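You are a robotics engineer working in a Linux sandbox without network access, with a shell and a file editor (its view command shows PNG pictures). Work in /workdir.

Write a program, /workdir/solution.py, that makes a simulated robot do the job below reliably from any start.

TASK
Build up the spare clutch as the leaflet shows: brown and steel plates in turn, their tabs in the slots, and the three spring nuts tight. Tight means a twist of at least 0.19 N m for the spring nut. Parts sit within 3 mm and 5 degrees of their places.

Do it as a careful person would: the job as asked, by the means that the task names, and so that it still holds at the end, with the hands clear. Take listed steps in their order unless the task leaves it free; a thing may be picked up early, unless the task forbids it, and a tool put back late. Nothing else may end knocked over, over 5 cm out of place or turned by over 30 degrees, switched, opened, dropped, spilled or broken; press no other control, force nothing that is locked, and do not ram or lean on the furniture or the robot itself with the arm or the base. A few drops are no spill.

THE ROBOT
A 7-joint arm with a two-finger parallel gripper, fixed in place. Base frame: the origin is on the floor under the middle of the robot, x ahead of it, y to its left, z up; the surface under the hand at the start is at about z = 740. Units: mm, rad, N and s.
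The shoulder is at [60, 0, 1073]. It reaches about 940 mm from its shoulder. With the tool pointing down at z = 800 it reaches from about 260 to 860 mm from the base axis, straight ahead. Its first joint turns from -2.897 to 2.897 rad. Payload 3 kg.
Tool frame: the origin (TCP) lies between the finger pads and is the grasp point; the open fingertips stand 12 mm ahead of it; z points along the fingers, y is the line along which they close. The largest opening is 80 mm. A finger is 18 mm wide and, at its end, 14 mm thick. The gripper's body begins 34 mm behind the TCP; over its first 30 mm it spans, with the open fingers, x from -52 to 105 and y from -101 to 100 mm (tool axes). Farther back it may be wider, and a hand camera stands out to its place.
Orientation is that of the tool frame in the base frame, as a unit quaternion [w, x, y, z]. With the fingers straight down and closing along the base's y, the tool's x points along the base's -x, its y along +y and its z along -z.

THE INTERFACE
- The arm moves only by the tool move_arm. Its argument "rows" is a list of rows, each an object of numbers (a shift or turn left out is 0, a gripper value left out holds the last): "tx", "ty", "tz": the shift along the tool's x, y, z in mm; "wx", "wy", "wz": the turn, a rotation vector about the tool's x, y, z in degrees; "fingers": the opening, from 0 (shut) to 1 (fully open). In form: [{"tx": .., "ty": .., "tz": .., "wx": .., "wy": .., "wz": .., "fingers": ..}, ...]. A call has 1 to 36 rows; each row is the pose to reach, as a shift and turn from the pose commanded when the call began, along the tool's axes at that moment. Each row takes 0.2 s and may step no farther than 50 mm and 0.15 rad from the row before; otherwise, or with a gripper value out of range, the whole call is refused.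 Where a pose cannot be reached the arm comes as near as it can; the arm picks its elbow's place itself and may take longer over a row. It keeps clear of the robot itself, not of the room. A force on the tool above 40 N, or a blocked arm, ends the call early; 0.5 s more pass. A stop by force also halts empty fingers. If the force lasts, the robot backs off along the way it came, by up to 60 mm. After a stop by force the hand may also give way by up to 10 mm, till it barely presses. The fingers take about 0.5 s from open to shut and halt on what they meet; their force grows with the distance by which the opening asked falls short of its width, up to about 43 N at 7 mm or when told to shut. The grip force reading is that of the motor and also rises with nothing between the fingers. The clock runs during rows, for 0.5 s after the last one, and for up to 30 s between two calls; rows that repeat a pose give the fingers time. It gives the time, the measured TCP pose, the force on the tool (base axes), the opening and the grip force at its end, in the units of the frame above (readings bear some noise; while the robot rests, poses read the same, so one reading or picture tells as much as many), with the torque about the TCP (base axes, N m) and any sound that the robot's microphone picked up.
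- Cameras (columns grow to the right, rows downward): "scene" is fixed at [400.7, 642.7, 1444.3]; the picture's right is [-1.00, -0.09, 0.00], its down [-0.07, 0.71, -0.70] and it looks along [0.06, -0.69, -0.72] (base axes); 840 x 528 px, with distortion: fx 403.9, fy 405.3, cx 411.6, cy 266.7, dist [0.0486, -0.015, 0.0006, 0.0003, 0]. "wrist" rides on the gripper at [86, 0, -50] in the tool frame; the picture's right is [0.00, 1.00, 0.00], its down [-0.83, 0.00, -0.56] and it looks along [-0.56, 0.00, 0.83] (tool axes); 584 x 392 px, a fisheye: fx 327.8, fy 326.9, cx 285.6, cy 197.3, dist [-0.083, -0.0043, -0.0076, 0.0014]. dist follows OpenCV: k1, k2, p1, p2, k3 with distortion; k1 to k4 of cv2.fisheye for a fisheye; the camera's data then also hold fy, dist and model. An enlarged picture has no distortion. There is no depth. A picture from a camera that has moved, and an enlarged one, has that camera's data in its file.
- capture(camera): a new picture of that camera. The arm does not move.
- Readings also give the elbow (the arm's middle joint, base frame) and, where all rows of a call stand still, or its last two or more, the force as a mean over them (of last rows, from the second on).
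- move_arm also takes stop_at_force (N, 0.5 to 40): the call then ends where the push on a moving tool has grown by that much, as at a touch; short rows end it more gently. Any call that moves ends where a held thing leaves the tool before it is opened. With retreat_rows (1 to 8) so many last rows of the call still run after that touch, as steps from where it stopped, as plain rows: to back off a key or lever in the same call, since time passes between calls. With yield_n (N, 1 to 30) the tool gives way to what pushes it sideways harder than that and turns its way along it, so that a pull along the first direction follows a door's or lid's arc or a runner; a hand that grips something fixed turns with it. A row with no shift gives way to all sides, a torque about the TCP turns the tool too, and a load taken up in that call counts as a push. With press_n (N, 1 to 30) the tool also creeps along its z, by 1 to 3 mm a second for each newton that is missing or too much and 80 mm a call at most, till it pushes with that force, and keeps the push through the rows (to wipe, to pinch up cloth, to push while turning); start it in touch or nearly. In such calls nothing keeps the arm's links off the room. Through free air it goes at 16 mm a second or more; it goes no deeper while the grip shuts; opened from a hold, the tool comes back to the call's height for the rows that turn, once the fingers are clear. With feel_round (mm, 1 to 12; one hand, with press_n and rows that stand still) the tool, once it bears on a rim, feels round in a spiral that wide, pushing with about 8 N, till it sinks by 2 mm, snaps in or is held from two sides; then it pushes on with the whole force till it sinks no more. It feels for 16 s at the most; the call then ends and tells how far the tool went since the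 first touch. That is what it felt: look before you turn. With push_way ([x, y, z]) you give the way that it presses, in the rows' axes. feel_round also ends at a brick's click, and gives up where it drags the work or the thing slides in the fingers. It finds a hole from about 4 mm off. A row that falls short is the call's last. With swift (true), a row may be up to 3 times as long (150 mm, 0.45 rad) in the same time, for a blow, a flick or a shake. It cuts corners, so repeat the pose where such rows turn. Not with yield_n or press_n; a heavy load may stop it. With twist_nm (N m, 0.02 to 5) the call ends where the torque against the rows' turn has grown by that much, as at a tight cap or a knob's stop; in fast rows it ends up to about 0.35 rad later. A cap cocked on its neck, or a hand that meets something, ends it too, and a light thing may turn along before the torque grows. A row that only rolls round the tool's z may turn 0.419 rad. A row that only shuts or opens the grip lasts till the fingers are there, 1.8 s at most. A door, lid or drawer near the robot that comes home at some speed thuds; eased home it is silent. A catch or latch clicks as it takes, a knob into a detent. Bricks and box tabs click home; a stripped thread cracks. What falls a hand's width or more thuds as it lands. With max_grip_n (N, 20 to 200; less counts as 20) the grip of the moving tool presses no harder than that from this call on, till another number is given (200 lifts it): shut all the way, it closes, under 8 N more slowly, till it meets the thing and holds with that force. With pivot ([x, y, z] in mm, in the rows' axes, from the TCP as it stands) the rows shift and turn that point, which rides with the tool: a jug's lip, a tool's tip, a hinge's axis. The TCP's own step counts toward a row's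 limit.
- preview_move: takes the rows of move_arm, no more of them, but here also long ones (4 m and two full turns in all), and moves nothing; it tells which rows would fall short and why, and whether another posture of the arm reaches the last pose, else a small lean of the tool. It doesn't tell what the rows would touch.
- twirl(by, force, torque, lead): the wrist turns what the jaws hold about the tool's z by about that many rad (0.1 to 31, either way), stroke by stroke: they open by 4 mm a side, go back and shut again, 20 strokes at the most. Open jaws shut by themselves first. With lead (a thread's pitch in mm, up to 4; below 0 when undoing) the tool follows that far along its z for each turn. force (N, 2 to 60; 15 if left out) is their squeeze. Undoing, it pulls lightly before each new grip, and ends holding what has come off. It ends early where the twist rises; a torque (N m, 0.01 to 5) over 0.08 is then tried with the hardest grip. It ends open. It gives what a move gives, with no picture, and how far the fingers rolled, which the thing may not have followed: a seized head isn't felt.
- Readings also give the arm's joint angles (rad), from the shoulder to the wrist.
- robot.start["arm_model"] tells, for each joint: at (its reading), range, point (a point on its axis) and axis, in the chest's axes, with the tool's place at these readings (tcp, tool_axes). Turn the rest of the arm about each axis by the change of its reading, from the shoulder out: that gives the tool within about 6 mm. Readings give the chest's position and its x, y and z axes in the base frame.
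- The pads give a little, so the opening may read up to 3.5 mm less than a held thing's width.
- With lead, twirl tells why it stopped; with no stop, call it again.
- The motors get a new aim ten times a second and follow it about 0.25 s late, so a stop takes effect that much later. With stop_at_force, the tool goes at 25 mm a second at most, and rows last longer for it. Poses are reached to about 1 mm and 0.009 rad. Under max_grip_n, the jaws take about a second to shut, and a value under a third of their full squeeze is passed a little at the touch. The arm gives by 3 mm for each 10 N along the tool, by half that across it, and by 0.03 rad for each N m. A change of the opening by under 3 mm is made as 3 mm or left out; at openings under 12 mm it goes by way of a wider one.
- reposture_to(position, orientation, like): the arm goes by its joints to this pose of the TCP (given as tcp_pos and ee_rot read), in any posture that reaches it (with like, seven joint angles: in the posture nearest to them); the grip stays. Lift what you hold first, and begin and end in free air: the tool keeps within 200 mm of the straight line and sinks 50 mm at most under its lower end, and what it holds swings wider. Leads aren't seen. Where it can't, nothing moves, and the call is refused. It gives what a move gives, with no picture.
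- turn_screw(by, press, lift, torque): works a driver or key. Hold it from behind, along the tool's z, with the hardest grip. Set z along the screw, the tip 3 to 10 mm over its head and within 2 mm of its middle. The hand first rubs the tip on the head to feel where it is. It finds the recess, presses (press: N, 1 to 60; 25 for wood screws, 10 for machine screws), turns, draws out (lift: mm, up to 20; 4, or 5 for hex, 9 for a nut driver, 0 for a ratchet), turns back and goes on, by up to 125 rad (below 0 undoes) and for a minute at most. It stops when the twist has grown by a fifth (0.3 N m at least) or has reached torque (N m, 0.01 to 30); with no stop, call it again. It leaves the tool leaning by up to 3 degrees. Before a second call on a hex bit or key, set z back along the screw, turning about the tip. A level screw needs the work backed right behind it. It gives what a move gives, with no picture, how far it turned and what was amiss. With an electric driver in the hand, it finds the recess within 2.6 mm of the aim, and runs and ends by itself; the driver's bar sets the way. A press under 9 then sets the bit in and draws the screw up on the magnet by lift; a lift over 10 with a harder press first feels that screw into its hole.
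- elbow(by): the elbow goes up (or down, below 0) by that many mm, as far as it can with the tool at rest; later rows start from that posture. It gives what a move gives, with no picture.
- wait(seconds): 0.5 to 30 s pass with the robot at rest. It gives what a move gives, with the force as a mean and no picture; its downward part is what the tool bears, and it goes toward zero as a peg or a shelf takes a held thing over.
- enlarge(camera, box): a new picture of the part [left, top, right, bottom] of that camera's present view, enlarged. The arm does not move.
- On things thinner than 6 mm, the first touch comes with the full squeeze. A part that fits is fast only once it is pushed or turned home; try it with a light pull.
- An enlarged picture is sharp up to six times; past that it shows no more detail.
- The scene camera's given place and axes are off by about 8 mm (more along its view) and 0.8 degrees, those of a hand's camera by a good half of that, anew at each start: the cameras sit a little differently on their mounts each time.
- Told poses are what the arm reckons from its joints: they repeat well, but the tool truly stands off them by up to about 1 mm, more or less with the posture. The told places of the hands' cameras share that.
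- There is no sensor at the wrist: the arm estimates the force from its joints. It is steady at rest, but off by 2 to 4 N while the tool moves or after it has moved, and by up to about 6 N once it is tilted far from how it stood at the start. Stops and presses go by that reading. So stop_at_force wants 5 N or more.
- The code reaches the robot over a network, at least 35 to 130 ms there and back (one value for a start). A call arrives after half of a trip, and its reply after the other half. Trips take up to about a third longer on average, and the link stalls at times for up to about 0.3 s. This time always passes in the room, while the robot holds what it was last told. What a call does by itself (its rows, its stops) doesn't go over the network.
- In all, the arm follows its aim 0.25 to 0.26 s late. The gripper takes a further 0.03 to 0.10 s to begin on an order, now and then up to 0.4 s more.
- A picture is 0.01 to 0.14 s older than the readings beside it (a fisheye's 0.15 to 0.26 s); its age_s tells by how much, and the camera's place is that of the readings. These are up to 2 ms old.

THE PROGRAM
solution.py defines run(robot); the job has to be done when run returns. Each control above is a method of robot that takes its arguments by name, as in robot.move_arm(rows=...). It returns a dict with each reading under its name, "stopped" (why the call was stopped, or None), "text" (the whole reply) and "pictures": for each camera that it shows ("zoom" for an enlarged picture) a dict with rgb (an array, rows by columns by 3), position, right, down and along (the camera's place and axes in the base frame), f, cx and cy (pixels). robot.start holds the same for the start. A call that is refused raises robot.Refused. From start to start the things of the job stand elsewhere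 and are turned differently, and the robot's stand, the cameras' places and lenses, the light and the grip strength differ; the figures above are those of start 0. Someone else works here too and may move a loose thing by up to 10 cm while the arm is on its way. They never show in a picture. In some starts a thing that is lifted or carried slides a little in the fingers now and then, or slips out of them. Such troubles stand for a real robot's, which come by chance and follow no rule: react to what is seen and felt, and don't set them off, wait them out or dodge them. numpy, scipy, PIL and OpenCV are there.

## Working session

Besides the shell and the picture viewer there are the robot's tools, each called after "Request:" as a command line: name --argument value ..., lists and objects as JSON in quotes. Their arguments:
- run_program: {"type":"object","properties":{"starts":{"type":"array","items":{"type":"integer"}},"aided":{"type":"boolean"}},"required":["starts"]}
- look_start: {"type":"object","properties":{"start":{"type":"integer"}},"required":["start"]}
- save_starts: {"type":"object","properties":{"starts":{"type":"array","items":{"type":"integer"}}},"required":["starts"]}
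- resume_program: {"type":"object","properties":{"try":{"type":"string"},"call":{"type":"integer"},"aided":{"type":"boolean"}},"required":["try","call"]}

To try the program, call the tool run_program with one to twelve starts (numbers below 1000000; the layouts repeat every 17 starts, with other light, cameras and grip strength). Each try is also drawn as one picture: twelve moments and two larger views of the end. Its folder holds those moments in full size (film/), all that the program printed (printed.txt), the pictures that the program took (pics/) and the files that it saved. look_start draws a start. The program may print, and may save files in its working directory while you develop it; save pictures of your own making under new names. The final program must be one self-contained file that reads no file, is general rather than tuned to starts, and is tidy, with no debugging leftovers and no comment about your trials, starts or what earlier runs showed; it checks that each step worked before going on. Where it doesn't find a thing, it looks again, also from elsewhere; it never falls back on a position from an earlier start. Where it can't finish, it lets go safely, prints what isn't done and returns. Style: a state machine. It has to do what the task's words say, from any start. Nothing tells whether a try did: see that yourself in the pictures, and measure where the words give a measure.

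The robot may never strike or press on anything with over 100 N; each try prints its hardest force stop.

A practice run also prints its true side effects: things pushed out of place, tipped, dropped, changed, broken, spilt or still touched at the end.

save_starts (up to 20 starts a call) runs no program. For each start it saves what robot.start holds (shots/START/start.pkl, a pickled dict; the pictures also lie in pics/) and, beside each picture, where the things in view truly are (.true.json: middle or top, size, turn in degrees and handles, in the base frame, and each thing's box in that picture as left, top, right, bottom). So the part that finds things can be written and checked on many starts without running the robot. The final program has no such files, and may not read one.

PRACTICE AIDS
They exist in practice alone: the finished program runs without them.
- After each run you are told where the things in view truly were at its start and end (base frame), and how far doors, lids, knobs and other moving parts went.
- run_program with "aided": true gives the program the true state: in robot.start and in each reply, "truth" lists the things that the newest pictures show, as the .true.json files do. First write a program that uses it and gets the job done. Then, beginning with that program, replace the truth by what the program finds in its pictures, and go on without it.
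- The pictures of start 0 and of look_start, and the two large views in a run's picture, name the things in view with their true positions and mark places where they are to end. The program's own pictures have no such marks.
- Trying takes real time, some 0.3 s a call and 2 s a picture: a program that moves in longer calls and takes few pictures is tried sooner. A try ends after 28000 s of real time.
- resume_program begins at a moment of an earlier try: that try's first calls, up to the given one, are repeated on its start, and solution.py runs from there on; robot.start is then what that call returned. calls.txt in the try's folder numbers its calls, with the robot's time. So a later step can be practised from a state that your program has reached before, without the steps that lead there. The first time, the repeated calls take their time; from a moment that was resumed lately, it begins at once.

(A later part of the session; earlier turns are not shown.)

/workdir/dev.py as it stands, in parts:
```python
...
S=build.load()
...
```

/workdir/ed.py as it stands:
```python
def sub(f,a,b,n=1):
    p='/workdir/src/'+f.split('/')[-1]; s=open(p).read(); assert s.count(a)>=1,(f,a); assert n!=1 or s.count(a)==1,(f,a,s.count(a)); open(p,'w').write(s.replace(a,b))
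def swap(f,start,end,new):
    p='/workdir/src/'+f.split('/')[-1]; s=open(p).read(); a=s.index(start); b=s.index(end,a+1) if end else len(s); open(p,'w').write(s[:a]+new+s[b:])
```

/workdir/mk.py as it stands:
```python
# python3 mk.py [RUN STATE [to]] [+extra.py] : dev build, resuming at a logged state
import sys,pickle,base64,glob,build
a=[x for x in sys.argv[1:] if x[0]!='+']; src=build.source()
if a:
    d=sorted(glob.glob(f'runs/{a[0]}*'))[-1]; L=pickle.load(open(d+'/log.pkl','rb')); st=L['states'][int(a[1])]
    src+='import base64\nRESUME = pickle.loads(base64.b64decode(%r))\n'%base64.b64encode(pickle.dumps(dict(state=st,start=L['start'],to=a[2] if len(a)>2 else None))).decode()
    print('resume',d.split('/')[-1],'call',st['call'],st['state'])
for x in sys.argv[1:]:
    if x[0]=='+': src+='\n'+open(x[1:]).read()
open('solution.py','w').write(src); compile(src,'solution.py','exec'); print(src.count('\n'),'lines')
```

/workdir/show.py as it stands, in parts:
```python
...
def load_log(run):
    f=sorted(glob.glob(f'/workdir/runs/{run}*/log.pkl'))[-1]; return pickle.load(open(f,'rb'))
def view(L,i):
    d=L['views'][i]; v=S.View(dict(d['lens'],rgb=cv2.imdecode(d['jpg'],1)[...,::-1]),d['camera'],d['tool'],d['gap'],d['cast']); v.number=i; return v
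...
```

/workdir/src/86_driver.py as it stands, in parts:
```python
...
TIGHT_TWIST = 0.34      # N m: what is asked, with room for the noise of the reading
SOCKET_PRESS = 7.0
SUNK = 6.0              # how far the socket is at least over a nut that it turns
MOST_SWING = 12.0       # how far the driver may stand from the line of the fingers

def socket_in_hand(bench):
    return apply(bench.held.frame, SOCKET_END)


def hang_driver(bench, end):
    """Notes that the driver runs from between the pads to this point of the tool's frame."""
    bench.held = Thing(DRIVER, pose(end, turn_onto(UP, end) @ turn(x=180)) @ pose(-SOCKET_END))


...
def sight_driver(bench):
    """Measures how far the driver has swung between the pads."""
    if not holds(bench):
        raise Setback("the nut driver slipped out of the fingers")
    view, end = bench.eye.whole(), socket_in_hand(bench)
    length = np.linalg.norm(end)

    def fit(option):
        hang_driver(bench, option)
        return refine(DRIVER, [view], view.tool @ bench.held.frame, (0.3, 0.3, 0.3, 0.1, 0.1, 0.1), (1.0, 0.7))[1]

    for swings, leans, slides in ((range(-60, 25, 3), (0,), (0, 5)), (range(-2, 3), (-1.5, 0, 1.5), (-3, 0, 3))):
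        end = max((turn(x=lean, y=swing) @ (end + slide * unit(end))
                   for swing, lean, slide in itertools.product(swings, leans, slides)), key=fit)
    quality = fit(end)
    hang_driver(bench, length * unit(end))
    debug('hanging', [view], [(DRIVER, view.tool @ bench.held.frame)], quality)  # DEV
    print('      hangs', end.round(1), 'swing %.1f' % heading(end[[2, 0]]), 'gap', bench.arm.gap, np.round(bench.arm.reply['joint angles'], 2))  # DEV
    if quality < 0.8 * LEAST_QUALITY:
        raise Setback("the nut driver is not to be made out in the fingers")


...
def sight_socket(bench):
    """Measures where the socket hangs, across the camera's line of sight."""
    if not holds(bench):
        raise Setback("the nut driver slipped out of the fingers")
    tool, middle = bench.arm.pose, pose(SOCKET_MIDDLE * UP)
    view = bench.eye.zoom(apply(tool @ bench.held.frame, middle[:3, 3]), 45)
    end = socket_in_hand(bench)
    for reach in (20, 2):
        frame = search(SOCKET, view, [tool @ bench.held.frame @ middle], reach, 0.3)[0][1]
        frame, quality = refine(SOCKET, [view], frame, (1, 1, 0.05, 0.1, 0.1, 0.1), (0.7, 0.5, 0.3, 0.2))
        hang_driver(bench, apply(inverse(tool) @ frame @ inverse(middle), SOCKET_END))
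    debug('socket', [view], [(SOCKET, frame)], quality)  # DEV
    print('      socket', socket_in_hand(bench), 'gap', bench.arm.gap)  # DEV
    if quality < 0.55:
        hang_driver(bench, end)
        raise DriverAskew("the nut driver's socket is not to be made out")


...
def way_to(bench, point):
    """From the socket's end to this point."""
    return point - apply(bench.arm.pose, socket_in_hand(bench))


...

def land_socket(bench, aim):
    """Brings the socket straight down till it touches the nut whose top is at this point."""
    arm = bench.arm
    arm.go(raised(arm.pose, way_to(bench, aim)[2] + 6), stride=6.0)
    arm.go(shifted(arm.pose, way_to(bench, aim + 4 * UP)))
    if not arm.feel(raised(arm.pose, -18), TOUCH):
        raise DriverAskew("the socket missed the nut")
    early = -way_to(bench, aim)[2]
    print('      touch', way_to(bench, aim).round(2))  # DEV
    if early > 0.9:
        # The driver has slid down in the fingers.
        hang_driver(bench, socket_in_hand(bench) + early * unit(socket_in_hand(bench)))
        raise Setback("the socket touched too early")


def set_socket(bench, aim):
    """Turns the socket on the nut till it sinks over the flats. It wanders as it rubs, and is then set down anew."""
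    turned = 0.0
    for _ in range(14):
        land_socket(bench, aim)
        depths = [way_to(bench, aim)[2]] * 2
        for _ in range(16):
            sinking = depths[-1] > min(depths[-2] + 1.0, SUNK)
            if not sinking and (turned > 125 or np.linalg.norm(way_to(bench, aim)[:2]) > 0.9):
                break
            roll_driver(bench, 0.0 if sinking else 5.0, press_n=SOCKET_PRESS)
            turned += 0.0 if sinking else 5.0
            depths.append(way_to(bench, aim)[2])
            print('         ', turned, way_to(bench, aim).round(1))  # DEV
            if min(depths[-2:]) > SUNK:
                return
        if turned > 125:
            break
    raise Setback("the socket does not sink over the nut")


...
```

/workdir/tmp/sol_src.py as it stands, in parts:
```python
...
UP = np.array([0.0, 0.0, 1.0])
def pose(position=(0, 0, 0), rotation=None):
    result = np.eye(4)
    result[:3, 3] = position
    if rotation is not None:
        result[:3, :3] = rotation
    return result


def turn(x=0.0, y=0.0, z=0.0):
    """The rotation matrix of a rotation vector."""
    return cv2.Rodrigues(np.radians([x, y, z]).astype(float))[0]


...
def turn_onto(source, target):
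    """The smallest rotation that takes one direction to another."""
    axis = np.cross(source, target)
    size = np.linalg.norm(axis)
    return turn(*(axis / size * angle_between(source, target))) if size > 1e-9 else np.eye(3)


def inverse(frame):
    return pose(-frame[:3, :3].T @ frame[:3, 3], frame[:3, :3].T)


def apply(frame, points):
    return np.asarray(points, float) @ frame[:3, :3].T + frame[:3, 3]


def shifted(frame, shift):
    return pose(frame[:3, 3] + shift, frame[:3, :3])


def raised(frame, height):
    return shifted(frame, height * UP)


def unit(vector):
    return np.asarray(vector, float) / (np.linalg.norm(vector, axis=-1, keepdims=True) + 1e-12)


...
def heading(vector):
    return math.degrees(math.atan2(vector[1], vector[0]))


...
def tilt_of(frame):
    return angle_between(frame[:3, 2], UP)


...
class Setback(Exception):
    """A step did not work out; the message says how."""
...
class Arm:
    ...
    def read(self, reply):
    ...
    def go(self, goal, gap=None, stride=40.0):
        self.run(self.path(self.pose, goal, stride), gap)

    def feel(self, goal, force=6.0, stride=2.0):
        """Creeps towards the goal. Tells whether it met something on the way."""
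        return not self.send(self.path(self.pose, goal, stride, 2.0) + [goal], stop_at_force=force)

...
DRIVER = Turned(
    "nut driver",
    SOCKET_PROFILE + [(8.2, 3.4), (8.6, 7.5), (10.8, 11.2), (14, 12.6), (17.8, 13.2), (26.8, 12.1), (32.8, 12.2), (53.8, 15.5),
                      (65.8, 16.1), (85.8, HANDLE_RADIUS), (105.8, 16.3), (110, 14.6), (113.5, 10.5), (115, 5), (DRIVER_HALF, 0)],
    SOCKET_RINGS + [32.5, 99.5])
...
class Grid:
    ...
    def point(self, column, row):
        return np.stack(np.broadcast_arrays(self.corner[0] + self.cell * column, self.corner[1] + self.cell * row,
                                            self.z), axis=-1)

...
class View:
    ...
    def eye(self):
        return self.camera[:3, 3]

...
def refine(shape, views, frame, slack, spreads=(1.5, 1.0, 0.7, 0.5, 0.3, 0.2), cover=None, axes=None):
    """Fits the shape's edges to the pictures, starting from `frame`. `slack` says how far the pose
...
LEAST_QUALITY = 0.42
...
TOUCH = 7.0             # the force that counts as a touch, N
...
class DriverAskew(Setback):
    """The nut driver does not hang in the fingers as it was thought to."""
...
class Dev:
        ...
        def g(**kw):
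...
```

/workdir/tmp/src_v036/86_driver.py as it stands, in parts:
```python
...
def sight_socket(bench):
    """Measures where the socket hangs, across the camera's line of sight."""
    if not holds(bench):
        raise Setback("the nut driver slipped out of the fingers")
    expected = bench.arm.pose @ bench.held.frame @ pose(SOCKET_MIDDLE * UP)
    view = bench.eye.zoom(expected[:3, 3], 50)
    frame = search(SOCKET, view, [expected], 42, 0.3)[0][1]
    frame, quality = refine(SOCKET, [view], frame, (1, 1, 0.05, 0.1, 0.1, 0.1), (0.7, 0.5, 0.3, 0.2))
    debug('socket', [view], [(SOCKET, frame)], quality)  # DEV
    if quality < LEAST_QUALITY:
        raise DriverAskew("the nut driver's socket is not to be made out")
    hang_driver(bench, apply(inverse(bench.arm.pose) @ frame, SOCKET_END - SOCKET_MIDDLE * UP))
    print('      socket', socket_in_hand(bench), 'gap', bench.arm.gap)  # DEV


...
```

View /workdir/tmp/m.png

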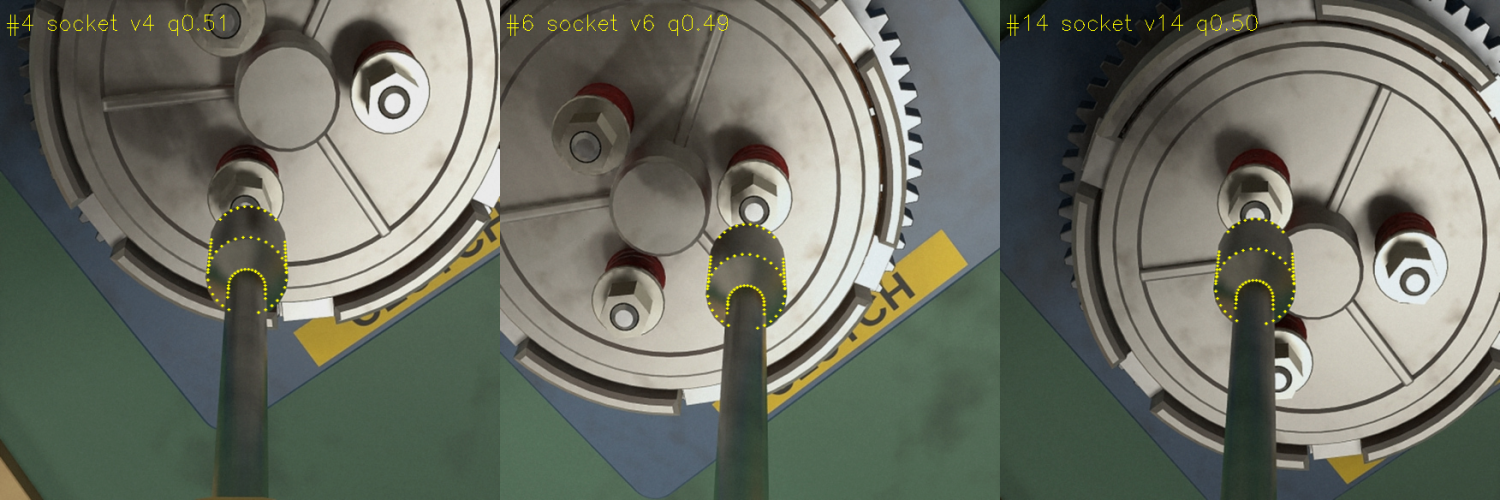

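```bash
cd /workdir; sed -n 45,90p src/70_plan.py; cat > t26.py <<'E'
from show import *
import itertools, time
def frame_of(end,piv): return S.pose(end, S.turn_onto(S.UP, end-piv) @ S.turn(x=180)) @ S.pose(-S.SOCKET_END)
def hang(view,end,plan,off):
    piv=np.array([off,0,0.])
    def fit(o): return S.refine(S.DRIVER,[view],view.tool@frame_of(o,piv),(0.3,0.3,0.3,0.1,0.1,0.1),(1.0,0.7))[1]
    for swings,leans,slides in plan:
        end=max((S.turn(x=l,y=s)@(end+d*S.unit(end)) for s,l,d in itertools.product(swings,leans,slides)),key=fit)
    return end,fit(end),frame_of(end,piv)
plan=((range(-12,13,3),(-2,-1,0,1,2),(0,)),(np.arange(-3,3.1,0.75),(-0.5,0,0.5),(-4,0,4,8)))
for run in ['037_start49','038_start35','042_start35']:
    L=load_log(run)
    for tag,nums,name,frame,q,pts in L['fits']:
        if tag!='hanging' or nums[0] in (9,11): continue
        v=view(L,nums[0]); end=S.apply(S.inverse(v.tool)@frame,S.SOCKET_END)
        t=[t for t in L['views'][nums[0]]['truth'] if 'driver' in t['name']][0]
        sw=S.heading(end[[2,0]]); prior=np.linalg.norm(end)*(S.turn(y=45)@S.UP if sw>20 else S.UP)
        for off in (0,4,8,12):
            e,qq,f=hang(v,prior,plan,off); F=v.tool@f; mid=S.apply(F,sum(S.DRIVER.bounds)/2)
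            G,q2=S.refine(S.DRIVER,[v],F,(3,1,3,1,2,0.1),(1.5,1,0.7,0.5,0.5),axes=v.tool[:3,:3]); g=S.inverse(v.tool)@G; piv=g[:3,3]-g[:3,2]*(g[:3,3]@g[:3,2])
            print(run,nums,off,e.round(1),'q %.2f'%qq,'err',(mid-t['centre']).round(1),'tilt %.1f'%(90-S.tilt_of(F)),t['tilt'],'| q %.2f'%q2,'err',(G[:3,3]-t['centre']).round(1),'tilt %.1f'%(90-S.tilt_of(G)),'piv',piv.round(1),S.apply(g,S.SOCKET_END).round(1))
E
python3 t26.py
```

```text
def grip_places(shape):
    """Where a part can be taken: a frame on it with y along the closing line, the part's width there,
    the angles at which the hand may stand about that line, and how awkward the place is."""
    if shape in RINGS:
        return [(pose(polar(RING_MIDDLE, 30 + aside), turn(z=30 + aside + side)), RING_OUTER - RING_INNER,
                 range(-20, 21, 10), abs(aside) / 10) for aside in (0, -10, 10) for side in (90, -90)]
    if shape is COVER:
        return [(pose(12.5 * UP, turn(z=spin)), 2 * KNOB_RADIUS, range(-40, 41, 10), 0.0) for spin in range(0, 120, 15)]
    if shape is DRIVER:
        return [(pose(height * UP), HANDLE_WIDTH, (slant, -slant), (slant - 40) / 4 + (92 - height) / 5)
                for height in (92, 80, 68) for slant in (41, 48, 57, 70, 90)]
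    all_round, (bottom, top) = range(-180, 180, 10), {PUSHER: (STEM_END, HEAD_HALF), NUT: (0, NUT_TOP),
                                                      SPRING: (-SPRING_HALF, SPRING_HALF)}[shape]
    places = [(pose((top + bottom) / 2 * UP, turn(x=side)), top - bottom, range(0, GRIP_SYMMETRY[shape], 15), 3.0)
              for side in (90, -90)]
    across = [slant for slant in all_round if 45 < abs(slant) < 135]
    if shape is NUT:
        places += [(pose(height * UP, turn(z=spin)), HEX_FLATS, range(-40, 41, 10) if spin else all_round, abs(spin) / 8 + cost)
                   for spin in (0, -12, 12, -24, 24) for height, cost in ((7.0, 0.0), (9.5, 2.0))]
        return places + [(pose(FLANGE_TOP / 2 * UP, turn(z=spin)), 2 * FLANGE_RADIUS, across if spin % 15 else all_round, 3.0)
                         for spin in range(0, 60, 5)]
    radius, shift = (HEAD_RADIUS, 2.5) if shape is PUSHER else (SPRING_RADIUS, 4.5)
    return places + [(pose(height * UP, turn(z=spin)), 2 * radius, across if spin else all_round, cost)
                     for height, cost in ((0, 0.0), (shift, 1.5), (-shift, 1.5)) for spin in (0, 5, 10)]


@functools.cache
def grips_of(shape):
    """The grips on a part, for one of the turns about its axis that are alike."""
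    offsets, depths = (0, -3, 3, -5.5, 5.5), {3.5: 0.0, 2.0: 0.8, 0.7: 5.0}
    if shape in RINGS:
        offsets, depths = (0,), {3.0: 0.0, 1.5: 2.0, -0.7: 6.0, -1.3: 10.0}
    elif shape is DRIVER:
        offsets, depths = (0,), {FINGERTIP: 0.0, FINGERTIP - 3: 2.0}
    grips = []
    for frame, width, slants, cost in grip_places(shape):
        for slant, offset, depth in itertools.product(slants, offsets, depths):
            tool = frame @ pose(rotation=hand_rotation(0, slant)) @ pose((-offset, 0, depth - FINGERTIP))
            if width != HEX_FLATS or not pinches_flange(tool):
                grips += [Grip(tool, width, width + spare, cost + extra + abs(offset) / 6 + depths[depth])
                          for spare, extra in ((14.0, 0.0), (8.0, 1.5))]
    return grips


def spins(frame, step):
    return [frame @ pose(rotation=turn(z=spin)) for spin in range(0, 360, step)]
037_start49 [1] 0 [138.8   0.  150.2] q 0.90 err [-2.2  1.7  3.7] tilt 47.1 47 | q 0.86 err [-1.7  1.6  3.3] tilt 47.2 piv [ 0.1 -0.5 -0.1] [139.   -0.2 150.7]
037_start49 [1] 4 [134.9   0.  153.8] q 0.86 err [-2.5  2.   3.2] tilt 49.5 47 | q 0.87 err [-2.   2.   2.8] tilt 47.9 piv [ 0.5 -0.5 -0.4] [137.4  -0.2 152.2]
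037_start49 [1] 8 [124.5   0.  162.3] q 0.78 err [-4.3  4.3  0.6] tilt 54.2 47 | q 0.80 err [-3.3  3.6  1.1] tilt 51.1 piv [ 2.3 -0.6 -1.8] [130.5  -0.1 158. ]
037_start49 [1] 12 [113.6   0.  170.1] q 0.69 err [-6.   6.5 -1.9] tilt 59.0 47 | q 0.68 err [-5.7  6.4 -1.9] tilt 56.8 piv [ 5.9 -0.7 -3.8] [117.6   0.5 167.7]
037_start49 [2] 0 [138.8   0.  150.2] q 0.92 err [ 1.1 -1.2  3.7] tilt 89.6 91 | q 0.88 err [ 0.7 -0.1  3.1] tilt 88.8 piv [ 0.2 -0.5 -0.2] [137.2  -0.4 152.5]
037_start49 [2] 4 [132.8   0.  155.5] q 0.88 err [-0.2  0.1  3.7] tilt 86.5 91 | q 0.87 err [-0.   0.6  3. ] tilt 87.7 piv [ 0.8 -0.5 -0.7] [134.9  -0.5 154.6]
037_start49 [2] 8 [122.4  -1.3 163.9] q 0.79 err [-2.6  3.1  3.8] tilt 81.8 91 | q 0.83 err [-1.4  2.   2.9] tilt 85.5 piv [ 1.9 -0.5 -1.5] [130.1  -0.6 158.9]
037_start49 [2] 12 [109.1  -2.8 172.9] q 0.69 err [-5.7  6.9  4. ] tilt 76.2 91 | q 0.66 err [-5.8  7.   3.1] tilt 78.3 piv [ 6.1  0.1 -3.7] [113.3  -2.9 171.5]
037_start49 [3] 0 [ -8.2  -1.8 208.3] q 0.70 err [-2.9  4.6 -3.1] tilt 87.9 91 | q 0.76 err [-1.5  2.8 -0.2] tilt 86.9 piv [ 3.9 -0.1  0.2] [ -8.1  -1.  205.3]
037_start49 [3] 4 [ -8.2  -1.8 208.3] q 0.76 err [-1.3  3.1 -3.2] tilt 86.9 91 | q 0.75 err [-1.9  3.3 -2.5] tilt 86.8 piv [ 3.5 -0.1  0.2] [ -9.   -1.  207.6]
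037_start49 [3] 8 [ -8.2   0.  208.3] q 0.59 err [-0.3  1.  -3.3] tilt 85.8 91 | q 0.67 err [-2.1  3.5 -4.7] tilt 86.4 piv [ 4.  -0.2  0.3] [ -9.9  -1.  209.8]
037_start49 [3] 12 [-10.9  -1.8 208.1] q 0.58 err [ 1.   0.9 -3.5] tilt 84.0 91 | q 0.53 err [ 0.8  0.6 -4. ] tilt 84.3 piv [11.5 -0.1  1.2] [-10.3  -1.  208.7]
037_start49 [7] 0 [-10.9  -1.8 208.2] q 0.73 err [-4.4 -0.2 -3.6] tilt 87.4 91 | q 0.77 err [-2.2  0.3 -0.2] tilt 86.3 piv [ 3.9 -0.1  0.3] [-10.9  -1.9 204.7]
037_start49 [7] 4 [-10.9  -1.8 208.2] q 0.76 err [-2.2  0.2 -3.7] tilt 86.3 91 | q 0.74 err [-3.3  0.2 -3.8] tilt 86.1 piv [ 3.2 -0.1  0.2] [-12.4  -2.  208.2]
037_start49 [7] 8 [-24.5  -1.8 207. ] q 0.60 err [-6.1 -0.4 -3.7] tilt 81.5 91 | q 0.60 err [-7.9 -0.5 -5.7] tilt 82.2 piv [ 5.3 -0.2  0.8] [-24.9  -2.  209.3]
037_start49 [7] 12 [-13.9  -1.9 212. ] q 0.62 err [ 0.5  0.6 -8. ] tilt 83.5 91 | q 0.57 err [-0.4  0.6 -9. ] tilt 83.7 piv [10.5  0.   1.2] [-14.4  -2.2 213. ]
038_start35 [1] 0 [134.6   0.  157.6] q 0.79 err [-1.9  2.1 -2.3] tilt 49.5 46 | q 0.85 err [-1.5  2.   0.3] tilt 47.7 piv [-0.7 -0.7  0.6] [137.7   0.2 152.6]
038_start35 [1] 4 [134.    0.  152.8] q 0.79 err [-2.1  2.4  2.7] tilt 49.6 46 | q 0.86 err [-1.2  1.7  0.8] tilt 47.4 piv [-0.6 -0.7  0.6] [138.5   0.2 151.7]
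038_start35 [1] 8 [127.9   0.  157.9] q 0.75 err [-2.8  3.3  1.5] tilt 52.8 46 | q 0.83 err [-1.9  2.4  0.1] tilt 48.9 piv [ 0.3 -0.7 -0.2] [135.3   0.4 154.4]
038_start35 [1] 12 [121.6   0.  162.8] q 0.66 err [-3.4  4.   0.4] tilt 56.1 46 | q 0.71 err [-3.1  4.  -0.7] tilt 52.7 piv [ 3.4 -0.7 -2.6] [127.3   0.5 160. ]
038_start35 [2] 0 [128.3   1.4 162.7] q 0.82 err [-5.   1.5  0.7] tilt 85.4 89 | q 0.83 err [-3.4  1.5  1.9] tilt 87.1 piv [-1.  -0.5  0.9] [131.4   0.8 158.6]
038_start35 [2] 4 [127.9   0.  157.9] q 0.77 err [-1.8  0.9  4.4] tilt 85.3 89 | q 0.85 err [-2.2  1.1  2.1] tilt 88.0 piv [-1.1 -0.5  0.9] [133.3   0.6 156.5]
038_start35 [2] 8 [117.3   0.  166. ] q 0.74 err [-5.3  2.3  4.6] tilt 80.5 89 | q 0.68 err [-5.   2.   3.5] tilt 82.5 piv [ 3.5 -0.5 -2.5] [121.5   0.8 164.3]
038_start35 [2] 12 [110.7   0.  170.4] q 0.69 err [-6.6  2.8  4.5] tilt 77.2 89 | q 0.64 err [-7.4  3.1  4.2] tilt 78.5 piv [ 6.5 -0.1 -4. ] [112.5   0.  170. ]
038_start35 [3] 0 [  2.7   0.  206. ] q 0.73 err [-2.5  0.7  0.6] tilt 89.3 88 | q 0.71 err [-2.4  0.6  0. ] tilt 89.6 piv [ 0.9 -0.1 -0. ] [  1.9   0.3 206.7]
038_start35 [3] 4 [  2.6   0.  202. ] q 0.71 err [-0.5 -0.1  4.6] tilt 89.5 88 | q 0.67 err [-1.1  0.2  3.6] tilt 89.6 piv [ 2.5 -0.3 -0. ] [  3.1   0.3 203.1]
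038_start35 [3] 8 [  2.6   0.  202. ] q 0.57 err [ 1.7 -0.9  4.6] tilt 88.4 88 | q 0.71 err [-2.   0.5  0.4] tilt 89.6 piv [ 1.7 -0.2 -0. ] [  1.9   0.4 206.3]
038_start35 [3] 12 [  0.    0.  210.1] q 0.54 err [ 2.5 -1.2 -3.6] tilt 86.7 88 | q 0.50 err [ 1.2 -0.9 -4.9] tilt 86.7 piv [10.7  0.2  0.6] [ -1.2   0.2 211.4]
042_start35 [0] 0 [134.6   0.  157.6] q 0.80 err [-1.1  2.1 -1.7] tilt 49.4 46 | q 0.86 err [-0.7  2.   0.8] tilt 47.6 piv [-0.7 -0.6  0.7] [137.6   0.2 152.7]
042_start35 [0] 4 [134.    0.  152.8] q 0.80 err [-1.4  2.4  3.3] tilt 49.5 46 | q 0.87 err [-0.5  1.8  1.3] tilt 47.3 piv [-0.7 -0.7  0.6] [138.4   0.2 151.7]
042_start35 [0] 8 [129.9   0.  156.2] q 0.75 err [-1.6  2.6  2.9] tilt 51.9 46 | q 0.85 err [-0.9  2.2  0.9] tilt 48.2 piv [-0.1 -0.7  0.1] [136.4   0.3 153.4]
042_start35 [0] 12 [121.6   0.  162.8] q 0.66 err [-2.7  4.   1. ] tilt 56.0 46 | q 0.70 err [-2.4  4.   0.1] tilt 52.6 piv [ 3.6 -0.6 -2.7] [127.2   0.3 159.9]
042_start35 [1] 0 [132.5   0.  159.3] q 0.80 err [-3.3  2.2  0.9] tilt 87.0 89 | q 0.82 err [-1.8  1.3  2.2] tilt 88.7 piv [-0.9 -0.6  0.8] [135.6   0.1 154.9]
042_start35 [1] 4 [134.    0.  152.8] q 0.77 err [ 0.  -0.5  4.8] tilt 87.6 89 | q 0.84 err [-0.9  0.6  2.5] tilt 89.3 piv [-0.8 -0.6  0.7] [137.1   0.1 153.1]
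042_start35 [1] 8 [127.9   0.  157.9] q 0.74 err [-1.2  0.5  4.7] tilt 84.5 89 | q 0.81 err [-1.8  1.3  2.6] tilt 87.9 piv [ 0.2 -0.6 -0.1] [133.9   0.1 155.8]
042_start35 [1] 12 [121.6   0.  162.8] q 0.66 err [-2.3  1.4  4.5] tilt 81.2 89 | q 0.72 err [-2.5  1.9  3.4] tilt 85.2 piv [ 2.7 -0.5 -2.1] [128.5   0.1 159.3]
042_start35 [2] 0 [ 11.   -3.7 210. ] q 0.71 err [-3.1  3.2 -4.4] tilt 86.7 85 | q 0.70 err [-1.9  2.4 -2.8] tilt 87.0 piv [ 2.1  0.2 -0.1] [ 11.8  -4.1 208.5]
042_start35 [2] 4 [ 13.5  -3.6 205.9] q 0.75 err [-0.7  1.1 -0.2] tilt 87.1 85 | q 0.72 err [-1.3  1.8 -0.3] tilt 87.0 piv [ 3.1  0.1 -0.1] [ 12.6  -4.1 206. ]
042_start35 [2] 8 [  5.3  -3.5 202.3] q 0.64 err [-1.8  2.   3.5] tilt 88.8 85 | q 0.64 err [-2.3  2.5  2. ] tilt 89.0 piv [ 6.1 -0.1 -0. ] [  6.2  -3.7 203.8]
042_start35 [2] 12 [  8.4  -3.7 214.2] q 0.56 err [ 1.1 -0.1 -8.4] tilt 88.7 85 | q 0.51 err [ 1.   0.2 -9.6] tilt 88.6 piv [11.3  0.2  0.1] [  8.6  -4.4 215.4]
042_start35 [4] 0 [ 11.   -3.7 210.2] q 0.75 err [-4.8  0.7 -5.1] tilt 87.0 85 | q 0.75 err [-3.2  0.6 -3.7] tilt 87.3 piv [ 2.2  0.1 -0.1] [ 11.9  -3.9 208.8]
042_start35 [4] 4 [ 13.5  -3.6 206.1] q 0.80 err [-1.6  0.4 -1. ] tilt 87.3 85 | q 0.77 err [-2.4  0.5 -0.9] tilt 87.2 piv [ 3.   0.1 -0.1] [ 12.8  -3.8 206. ]
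042_start35 [4] 8 [  5.3  -3.5 202.5] q 0.70 err [-2.9  0.4  2.8] tilt 88.8 85 | q 0.68 err [-3.8  0.5  1.4] tilt 89.2 piv [ 5.9 -0.1 -0. ] [  6.2  -3.5 203.9]
042_start35 [4] 12 [  8.4  -3.7 214.4] q 0.61 err [ 0.5  0.3 -9.1] tilt 88.6 85 | q 0.55 err [  0.2   0.4 -10. ] tilt 88.8 piv [11.2  0.1  0.1] [  8.7  -4.  215.2]
```

```bash
cd /workdir; cat > tmp/e1.py <<'E'
from ed import *
f='86_driver.py'
sub(f,"((range(-60, 25, 3), (0,), (0, 5)), (range(-2, 3), (-1.5, 0, 1.5), (-3, 0, 3)))","((range(-60, 25, 3), range(-2, 3), (0,)), (range(-3, 4), (-0.5, 0, 0.5), (-3, 0, 3, 6)))")
sub(f,"    if quality < 0.8 * LEAST_QUALITY:\n        raise Setback(\"the nut driver is not","    if quality < LEAST_QUALITY:\n        raise Setback(\"the nut driver is not")
sub(f,"for reach in (20, 2):","for reach in (28, 2):")
sub(f,"    if quality < 0.55:\n","    if quality < LEAST_QUALITY:\n")
swap(f,'def land_socket','def set_socket','''def land_socket(bench, aim):
    """Brings the socket straight down till it touches the nut whose top is at this point."""
    arm = bench.arm
    arm.go(raised(arm.pose, way_to(bench, aim)[2] + 6), stride=6.0)
    arm.go(shifted(arm.pose, way_to(bench, aim + 4 * UP)))
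    if not arm.feel(raised(arm.pose, -18), TOUCH):
        raise DriverAskew("the socket missed the nut")
    # The touch tells how far along the camera's line of sight the socket hangs.
    early, end = RIM_DEPTH - way_to(bench, aim)[2], socket_in_hand(bench)
    print('      touch', way_to(bench, aim).round(2))  # DEV
    if early > -2.5:
        ray = end - bench.eye.mount[:3, 3]
        hang_driver(bench, end + early * ray / ray[2])
    if early > 3.0:
        raise Setback("the nut driver has slid down in the fingers")


''')
sub(f,"SUNK = 6.0              # how far the socket is at least over a nut that it turns\n","RIM_DEPTH, SUNK = 0.8, 6.0      # how far the socket is over a nut when it first touches, and at least when it turns it\n")
sub(f,"SOCKET_PRESS = 7.0","SOCKET_PRESS = 6.0")
E
python3 -c "exec(open('tmp/e1.py').read())"; python3 mk.py 038_start35 2;  python3 names.py | grep -v "unused local\|attr?"
```

```text
resume 038_start35 call 692 right_driver
2715 lines
unused globals: ['BOSS_RADIUS', 'THREAD_START', '_', 'os']
unused attrs/methods: ['axis']
```

Request:
resume_program --try "038_start35" --call 692 --aided true

```text
start 35: the program ran to its end; ended at 1913 s after 169 calls; force stops 0; side effects: none; picture: runs/043_start35/film.png
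truly, at the start (base frame, mm): clutch basket middle [494.0, 490.0, 785.0], turned -47.0 degrees; brown friction plate middle [180.0, 499.0, 758.0], turned -49.0 degrees; steel clutch plate middle [85.0, 609.0, 758.0], turned -49.0 degrees; brown friction plate middle [195.0, 705.0, 758.0], turned -49.0 degrees; steel clutch plate middle [291.0, 594.0, 758.0], turned -49.0 degrees; brown friction plate middle [751.0, 204.0, 758.0], turned -52.0 degrees; clutch pusher middle [796.0, 298.0, 748.0], turned -71.0 degrees; pressure plate middle [659.0, 275.0, 767.0], turned 107.0 degrees; red clutch spring middle [685.0, 149.0, 758.0], turned 46.0 degrees; red clutch spring middle [585.0, 354.0, 758.0], turned 173.0 degrees; red clutch spring middle [610.0, 160.0, 758.0], turned -5.0 degrees; spring nut middle [470.0, 223.0, 754.0], turned 79.0 degrees; spring nut middle [706.0, 116.0, 754.0], turned 141.0 degrees; spring nut middle [468.0, 310.0, 745.0], turned -97.0 degrees; clutch plate board middle [188.0, 602.0, 748.0], turned -49.0 degrees
truly, at the end (base frame, mm): clutch basket middle [494.0, 490.0, 785.0], turned -47.0 degrees; brown friction plate middle [493.0, 490.0, 795.0], turned -107.0 degrees; pressure plate middle [494.0, 490.0, 806.0], turned -167.0 degrees; red clutch spring middle [509.0, 505.0, 809.0], turned -26.0 degrees; red clutch spring middle [472.0, 496.0, 809.0], turned 95.0 degrees; red clutch spring middle [499.0, 468.0, 809.0], turned 36.0 degrees; spring nut middle [499.0, 468.0, 823.0], turned 74.0 degrees; spring nut middle [510.0, 505.0, 823.0], turned 134.0 degrees; spring nut middle [473.0, 496.0, 823.0], turned -77.0 degrees; yellow nut driver middle [564.0, 122.0, 761.0], turned -53.0 degrees; clutch spring board middle [646.0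, 217.0, 750.0], turned -52.0 degrees
4  1. ] tilt 88 yaw -80.0
      hangs [127.9   1.8 163.4] swing 38.1 gap 29.1 [ 0.39  0.68 -0.26  1.33  0.64  1.64 -2.43]
      righted [-0.02  0.18  2.97] [669.16 231.38 748.35] [670.  232.5 953.7]
    #10 hanging nut driver v26 q 0.71 [676.3 224.6 882.1] tilt 6.1 yaw -38.9 err [-0.7  4.6  0.1] tilt 87 yaw -74.0
      hangs [ 22.1   3.7 210.2] swing 6.0 gap 29.1 [ 0.72  0.44 -0.41  1.76  0.2   0.98 -2.22]
[27] tighten step 13 call 773 t 1762 cpu 83
    #11 socket socket v27 q 0.72 [476.1 495.9 865.1] tilt 0.6 yaw -5.2 
      socket [ 23.99   3.28 203.93] gap 29.1
    #12 basket basket v28 q 0.84 [494.4 489.3 783.8] tilt 0.0 yaw 133.3 err [ 0.4 -0.7 -0.2] tilt 0 yaw -47.0
      touch [ 0.17 -0.28 -0.76]
          5.0 [ 1.  -1.   0.8]
      touch [0.25 0.49 1.56]
          10.0 [-0.   0.6  0.6]
          15.0 [-0.2  0.6  0.6]
          20.0 [0.2 0.6 0.6]
          25.0 [0.1 0.4 0.6]
          30.0 [0.5 0.6 0.6]
          35.0 [0.4 0.4 0.7]
          40.0 [0.2 0.6 0.8]
          45.0 [ 0.7 -0.2  1.4]
          50.0 [ 0.5 -0.5  8.5]
          50.0 [ 1.2 -0.5  9.1]
      twists [0.43 0.42 0.52] idle -0.06 gap 28.9
[28] tighten step 13 call 804 t 1808 cpu 84
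    #13 socket socket v29 q 0.69 [501.  468.8 864. ] tilt 0.4 yaw -8.3 
      socket [ 25.67   1.94 204.51] gap 28.9
    #14 basket basket v30 q 0.81 [494.2 489.2 783.8] tilt 0.0 yaw 133.3 err [ 0.2 -0.8 -0.2] tilt 0 yaw -47.0
      touch [ 0.13 -0.52  0.08]
          5.0 [-0.2 -1.   0.8]
      touch [ 0.06 -0.17  9.97]
          5.0 [ 0.2  0.1 10. ]
      twists [0.27 0.18 0.27 0.29 0.36 0.4 ] idle 0.07 gap 29.0
[29] tighten step 13 call 829 t 1844 cpu 85
    #15 socket socket v31 q 0.68 [509.9 504.5 863.6] tilt 0.2 yaw -6.5 
      socket [ 25.81   1.58 205.19] gap 29.0
    #16 basket basket v32 q 0.82 [494.4 489.1 784. ] tilt 0.0 yaw 133.3 err [ 0.4 -1.   0. ] tilt 0 yaw -47.0
      touch [-0.09 -0.19  2.03]
          5.0 [-0.1  0.2  7.1]
          5.0 [-0.6 -0.2  8.1]
      twists [0.19 0.28 0.29 0.27 0.35 0.37 0.48] idle 0.17 gap 28.9
[30] lay_driver step 13 call 852 t 1876 cpu 86
      laid 0 46 short [-0.5 -0.2  0.3] [0.5 1.6 1.7] False
[31] inspect step 13 call 856 t 1891 cpu 87
    #17 inspect nut driver v34 q 0.56 [566.  123.8 760.2] tilt 87.4 yaw 37.2 err [ 2.   1.8 -0.8] tilt 101 yaw -53.0
[32] plan_driver step 13 call 860 t 1903 cpu 93
      driver off 11.4 askew 1.1
[33] finish step 13 call 860 t 1903 cpu 93
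The clutch is built and its three nuts are tight; the nut driver is back in its place.
```

```bash
cd /workdir; head -60 runs/043_start35/printed.txt | cut -c1-220
```

```text
[0] right_driver step 13 call 693 t 1524 cpu 1
    #0 hanging nut driver v0 q 0.87 [555.9 138.7 925.1] tilt 43.2 yaw -52.0 err [ 0.9 -0.3  1.1] tilt 46 yaw -52.0
      hangs [139.6  -0.2 149.1] swing 43.1 gap 32.8 [ 2.3   0.17 -1.92  2.35  0.21  0.86 -2.  ]
   !! 698 move_arm heard: thud
   !! 698 move_arm stopped in row 6: the held thing left the tool; the commanded pose is now the measured one
Setback: the arm stopped on its way: stopped in row 6: the held thing left the tool; the commanded pose is now the measured one.
[1] recover step 13 call 698 t 1539 cpu 3
[2] search step 13 call 700 t 1541 cpu 3
   stock nut (618,253,760/87)
[3] search step 13 call 708 t 1558 cpu 14
[5] inspect step 13 call 708 t 1558 cpu 14
    #1 inspect nut driver v6 q 0.63 [618.3 253.  761.5] tilt 87.6 yaw 36.9 err [2.3 2.  0.4] tilt 101 yaw -53.0
[6] plan_driver step 13 call 712 t 1577 cpu 21
Setback: there is no way to take the nut driver.
[7] recover step 13 call 712 t 1577 cpu 21
[8] search step 13 call 714 t 1587 cpu 21
   stock nut (618,253,760/88)
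[9] search step 13 call 722 t 1601 cpu 33
[11] inspect step 13 call 722 t 1601 cpu 33
    #2 inspect nut driver v12 q 0.62 [618.3 252.9 761.4] tilt 87.5 yaw 36.7 err [2.3 1.9 0.4] tilt 101 yaw -53.0
[12] plan_driver step 13 call 726 t 1620 cpu 40
Setback: there is no way to take the nut driver.
[13] recover step 13 call 726 t 1620 cpu 40
[14] search step 13 call 728 t 1629 cpu 40
   stock nut (618,253,761/87)
[15] search step 13 call 736 t 1643 cpu 62
[17] inspect step 13 call 736 t 1643 cpu 62
    #3 inspect nut driver v18 q 0.63 [618.  253.1 762.1] tilt 87.7 yaw 37.0 err [2.  2.1 1.1] tilt 101 yaw -53.0
[18] plan_driver step 13 call 740 t 1674 cpu 69
[19] pick_driver step 13 call 740 t 1674 cpu 69
    #4 pregrasp nut driver v19 q 0.75 [617.7 253.8 761.7] tilt 87.4 yaw 36.6 err [1.7 2.8 0.7] tilt 101 yaw -53.0
   grip nut driver gap 29.1 of 31.8 slant 57 tilt 31 short 0.3
[20] right_driver step 13 call 746 t 1692 cpu 70
    #5 hanging nut driver v20 q 0.75 [606.6 272.5 936. ] tilt 51.8 yaw -49.0 err [-0.4  5.5 -3. ] tilt 104 yaw -51.0
      hangs [163.3   0.  129.7] swing 51.6 gap 29.1 [ 0.59  0.22 -0.01  1.98 -0.    0.93 -1.7 ]
Setback: there is no free way.
[21] recover step 13 call 748 t 1696 cpu 71
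[22] lay_driver step 13 call 750 t 1701 cpu 71
      laid 0 38 short [-0.9  0.1 -1.6] [ 2.  -2.5  0.4] True
[23] inspect step 13 call 754 t 1710 cpu 71
    #6 inspect nut driver v22 q 0.61 [568.7 123.7 761. ] tilt 87.6 yaw 35.6 err [1.7 1.7 0. ] tilt 101 yaw -55.0
[24] plan_driver step 13 call 758 t 1722 cpu 78
[25] pick_driver step 13 call 758 t 1722 cpu 78
    #7 pregrasp nut driver v23 q 0.75 [568.6 124.4 760.8] tilt 87.7 yaw 35.4 err [ 1.6  2.4 -0.2] tilt 101 yaw -55.0
   grip nut driver gap 29.1 of 31.8 slant 41 tilt 47 short 0.2
[26] right_driver step 13 call 764 t 1741 cpu 78
    #8 hanging nut driver v24 q 0.79 [546.6 151.3 919.2] tilt 38.1 yaw -52.4 err [-0.4  5.3 -2.8] tilt 94 yaw -57.0
      hangs [127.9   1.8 163.4] swing 38.1 gap 29.1 [ 0.7  -0.06 -0.28  2.35 -0.02  0.85 -1.79]
    #9 hanging nut driver v25 q 0.78 [669.5 230.4 894. ] tilt 0.3 yaw -39.3 err [-1.5  4.4  1. ] tilt 88 yaw -80.0
      hangs [127.9   1.8 163.4] swing 38.1 gap 29.1 [ 0.39  0.68 -0.26  1.33  0.64  1.64 -2.43]
      righted [-0.02  0.18  2.97] [669.16 231.38 748.35] [670.  232.5 953.7]
    #10 hanging nut driver v26 q 0.71 [676.3 224.6 882.1] tilt 6.1 yaw -38.9 err [-0.7  4.6  0.1] tilt 87 yaw -74.0
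      hangs [ 22.1   3.7 210.2] swing 6.0 gap 29.1 [ 0.72  0.44 -0.41  1.76  0.2   0.98 -2.22]
[27] tighten step 13 call 773 t 1762 cpu 83
    #11 socket socket v27 q 0.72 [476.1 495.9 865.1] tilt 0.6 yaw -5.2 
      socket [ 23.99   3.28 203.93] gap 29.1
    #12 basket basket v28 q 0.84 [494.4 489.3 783.8] tilt 0.0 yaw 133.3 err [ 0.4 -0.7 -0.2] tilt 0 yaw -47.0
      touch [ 0.17 -0.28 -0.76]
          5.0 [ 1.  -1.   0.8]
      touch [0.25 0.49 1.56]
```

```bash
cd /workdir; sed -n 90,260p src/70_plan.py; cat t15.py; python3 show.py 043_start35 3 500 1 5 v18
```

```text
    return [frame @ pose(rotation=turn(z=spin)) for spin in range(0, 360, step)]


def posture_cost(bench, tool):
    """Least for a hand that points down, with the wrist in the middle of its range."""
    pitch, roll = math.degrees(math.atan2(tool[2, 0], -tool[2, 2])), math.degrees(math.asin(np.clip(tool[2, 1], -1, 1)))
    if not (-36 < pitch < 52 and abs(roll) < 26):
        return math.inf
    swing = wrap(heading(tool[:3, 1]) - 90 - bench.bearing(tool[:3, 3]) - YAW_MIDDLE / 2)
    return abs(pitch) / 25 + abs(roll) / 10 + abs(swing) / 150


def cheapest(options, further, feasible=lambda option: True):
    """Of pairs of a cost and an option, the feasible one that costs least with its further cost."""
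    best = (math.inf, None)
    for cost, option in sorted(options, key=lambda pair: pair[0]):
        if cost >= best[0]:
            break
        cost += further(option)
        if cost < best[0] and feasible(option):
            best = (cost, option)
    return best


def plan_seating(bench, step, hold, width, near=None):
    """How to bring a part, held like this, to its seat, rather with the hand turned as in `near`: the
    cost, and the tool's pose at the seat with the height over it at which the part is let go."""
    terrain, points = bench.terrain(), hand_points(width + RELEASE, width)
    options = []
    for seat in spins(bench.basket.frame @ step.frame, SEAT_SYMMETRY[step.shape]):
        tool = seat @ inverse(hold)
        cost = posture_cost(bench, tool) + (0.0 if near is None else min(3.0, angle_between(tool[:3, 1], near[:3, 1]) / 5))
        if cost < math.inf:
            drop = max(0.0, terrain.lift(apply(tool, points)) + 1.0)
            if drop < (28.0 if step.shape in RINGS else 2.5):
                options.append((cost + drop / 4, (tool, drop)))

    def further(option):
        cost = ROOM_COST[terrain.room(apply(raised(*option), points))]
        if step.shape is PUSHER:
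            tool = raised(option[0], 8)
            cost += 4 * (1 - terrain.in_sight(apply(tool, bench.eye.mount[:3, 3]), Thing(PUSHER, tool @ hold).skin(90)))
        return cost

    return cheapest(options, further, lambda option: bench.reaches(raised(*option), raised(option[0], 60)))


def plan_laying(hold, shape, below=math.inf):
    """How to lay a part, held like this, on level ground so that it comes to rest as nearly upright as
    can be: the cost, and the hand's pitch with the tool's height over the ground."""
    part = apply(hold, shape.edges[:, :3])
    options = []
    for pitch in (0, -10, 10, -20, 20, -31, 30, 40, 47):
        upward = np.array([math.sin(math.radians(pitch)), 0.0, -math.cos(math.radians(pitch))])
        tilt = angle_between(hold[:3, 2], upward)
        tilt = min(tilt, 180 - tilt) if shape is SPRING else tilt
        height = max(-(part @ upward).min(), 1.5 - (HAND_CORNERS @ upward).min())
        drop = height + (part @ upward).min()
        options += [(rest / 3 + (5 * abs(tilt - rest) + 27 * drop) / span + abs(pitch) / 40, (pitch, height))
                    for rest, span in RESTING_TILTS[shape].items()
                    if rest < below and abs(tilt - rest) < span and drop < span / 5.5]
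    return min(options, key=lambda pair: pair[0], default=(math.inf, None))


def plan_pick(bench, part, grips, sequel, *without):
    """The best of these grips on a part as it lies and the tool's pose for it, or None. The grips come
    as pairs with a further cost; `sequel` gives the cost of what is to follow with a grip."""
    beside, around = bench.terrain(part, *without), bench.terrain(*without)
    sequel = functools.cache(sequel)
    options = []
    for frame, (cost, grip) in itertools.product(spins(part.frame, GRIP_SYMMETRY[part.shape]), grips):
        tool = frame @ grip.tool
        if tool[2, 2] < -0.55:
            options.append((cost + grip.cost + posture_cost(bench, tool), (grip, tool)))

    def further(option):
        grip, tool = option
        room = around.room(apply(tool, hand_points(grip.opening)))
        room = room if room < 0 else min(room, beside.room(apply(tool, hand_points(grip.width))))
        return math.inf if room < 0 else ROOM_COST[room] + sequel(grip)

    return cheapest(options, further, lambda option: bench.reaches(option[1], raised(option[1], 45)))[1]


def plan_to_fit(bench, part, step, *without):
    grips = [(grip.slant / 20, grip) for grip in grips_of(part.shape) if grip.slant < 45]
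    return plan_pick(bench, part, grips, lambda grip: plan_seating(bench, step, inverse(grip.tool), grip.width)[0], *without)


def plan_to_lay(bench, part, below=math.inf, *without):
    """A grip with which the part can be laid down again so that it rests at a tilt below this."""
    costs = ((plan_laying(inverse(grip.tool), part.shape, below)[0], grip) for grip in grips_of(part.shape))
    return plan_pick(bench, part, [pair for pair in costs if pair[0] < math.inf], lambda grip: 0.0, *without)


def parking_spots(bench, shape, margin):
    """Level ground with this margin round the shape, and for a plate also the free pairs of rails."""
    terrain = bench.terrain()
    spots = terrain.level_spots(shape.radius + margin)
    spots = list(spots[bench.table.inset(spots) > shape.radius + 40])
    for board, seats in ((bench.plate_board, PLATE_SEATS), (bench.spring_board, SPRING_SEATS)):
        rails = [apply(board.frame, (x, y, RAIL_HEIGHT)) for x, y in seats if not is_small(shape)]
        spots += [spot for spot in rails if terrain.lift(spot + shape.skin[::7] * (1, 1, 0), 8) < 1.5]
    return spots


def plan_parking(bench):
    """The tool's pose at which to lay the held part on a free and handy spot."""
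    arm, held, terrain = bench.arm, bench.held, bench.terrain()
    _, laying = plan_laying(held.frame, held.shape)
    pitch, height = laying or (0, max(FINGERTIP + 1.5, held.skin()[:, 2].max()))
    hand = hand_points(arm.gap + RELEASE)
    for margin in (60, 35, 10):
        options = []
        for spot, swing in itertools.product(parking_spots(bench, held.shape, margin), range(-90, 151, 30)):
            reach = flat_distance(spot, arm.kinematics.shoulder)
            if 280 < reach < 740:
                rotation = hand_rotation(bench.bearing(spot) + swing, pitch)
                tool = pose(spot + height * UP - (rotation @ held.position) * (1, 1, 0), rotation)
                edge = max(0.0, 170 - bench.table.inset(spot))
                options.append((flat_distance(spot, arm.position) / 200 + abs(reach - 520) / 100 + abs(swing) / 150 + edge / 50, tool))
        _, tool = cheapest(options, lambda tool: 0.0 if terrain.room(apply(tool, hand), 0.3) >= 4 else math.inf,
                           lambda tool: bench.reaches(tool, raised(tool, 45)))
        if tool is not None:
            return tool
    raise Setback("there is no free spot for the %s" % held.shape.name)


def plan_nudge(bench, part):
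    """How to push a part, with the fingers shut, to where there is more room for them: the tool's first
    and last pose, or None."""
    terrain, hand, body = bench.terrain(part), hand_points(0.0), part.skin(3)
    tips = hand[hand[:, 2] > 0]
    options = []
    for way, swing, pitch in itertools.product(range(0, 360, 30), range(-90, 181, 30), (0, -18, 18, -33, 36)):
        push, rotation = polar(1.0, way), hand_rotation(bench.bearing(part.position) + swing, pitch)
        behind = ((body - part.position) @ push).min() - (tips @ rotation.T @ push).max() - 3
        tool = pose(part.position + behind * push, rotation)
        goal = part.position + NUDGE * push
        crowding = terrain.height(goal + np.array([polar(25, a) for a in range(0, 360, 45)]), 8) > body[:, 2].min() + 2
        inward = flat_distance(goal, bench.arm.kinematics.shoulder) - flat_distance(part.position, bench.arm.kinematics.shoulder)
        if bench.table.inset(goal) > 80 and all(terrain.lift(body + k * push) < terrain.lift(body) + 1.5 for k in range(4, NUDGE, 4)):
            options.append((crowding.sum() + inward / 15 + abs(pitch) / 25 + abs(swing) / 150, [tool, push]))

    def further(option):
        tool, push = option
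        lift = max(terrain.lift(apply(shifted(tool, k * push), hand), 1) for k in range(0, NUDGE + 4, 6))
        option[0] = tool = raised(tool, lift + 1.0)
        overlap = body[:, 2].max() - apply(tool, tips)[:, 2].min()
        return 6.0 / overlap if overlap > 2.5 and bench.terrain().room(apply(tool, hand)) >= 1 else math.inf

    _, best = cheapest(options, further, lambda option: bench.reaches(option[0], raised(option[0], 45)))
    return best and (best[0], shifted(best[0], (NUDGE + 3) * best[1]))


def lies_on(upper, lower):
    """Whether one thing lies over another, so that the other cannot be lifted straight up."""
    if flat_distance(upper.position, lower.position) > upper.shape.radius + lower.shape.radius:
        return False
    above, below = upper.skin(3), lower.skin(3)
    distances, nearest = spatial.cKDTree(above[:, :2]).query(below[:, :2], distance_upper_bound=0.8)
    shared = np.isfinite(distances)
    return shared.sum() > 12 and np.mean(above[nearest[shared], 2] - below[shared, 2]) > 0


from show import *
import itertools, collections, math
L=load_log(sys.argv[1]); k=int(sys.argv[2]); b,part=bench_at(L,k)
if len(sys.argv)>3: part=S.Thing(part.shape,L['fits'][int(sys.argv[3])][3]); b.loose=[t for t in b.loose if np.linalg.norm(t.position-part.position)>15]+[part]
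print(part.shape.name,part.position.round(1),S.tilt_of(part.frame),S.heading(part.axis),'bearing',b.bearing(part.position))
beside,around=b.terrain(part),b.terrain()
c=collections.Counter(); ok=[]
for frame,g in itertools.product(S.spins(part.frame,S.GRIP_SYMMETRY[part.shape]),S.grips_of(part.shape)):
    tool=frame@g.tool
    if tool[2,2]>-0.55 or S.posture_cost(b,tool)==math.inf: continue
    P=S.apply(tool,S.hand_points(g.opening))
    if around.room(P)<0 or beside.room(S.apply(tool,S.hand_points(g.width)))<0:
        bad=P[:,2]<around.height(P)+.6; c['finger' if bad[:2*len(S.FINGER_POINTS)].any() or not bad.any() else 'body']+=1; continue
    lay=S.plan_laying(S.inverse(g.tool),part.shape)[0]<math.inf
    if c['ik']>150 : c['untested']+=1; continue
    c['ik']+=1
    r=b.reaches(tool); c['reach' if r else 'noreach',lay]+=1
    ok.append((round(S.heading(-tool[:3,0])-b.bearing(tool[:3,3])),round(S.angle_between(tool[:3,2],-S.UP)),r))
print(c); print(sorted(set(ok))[:60])
```

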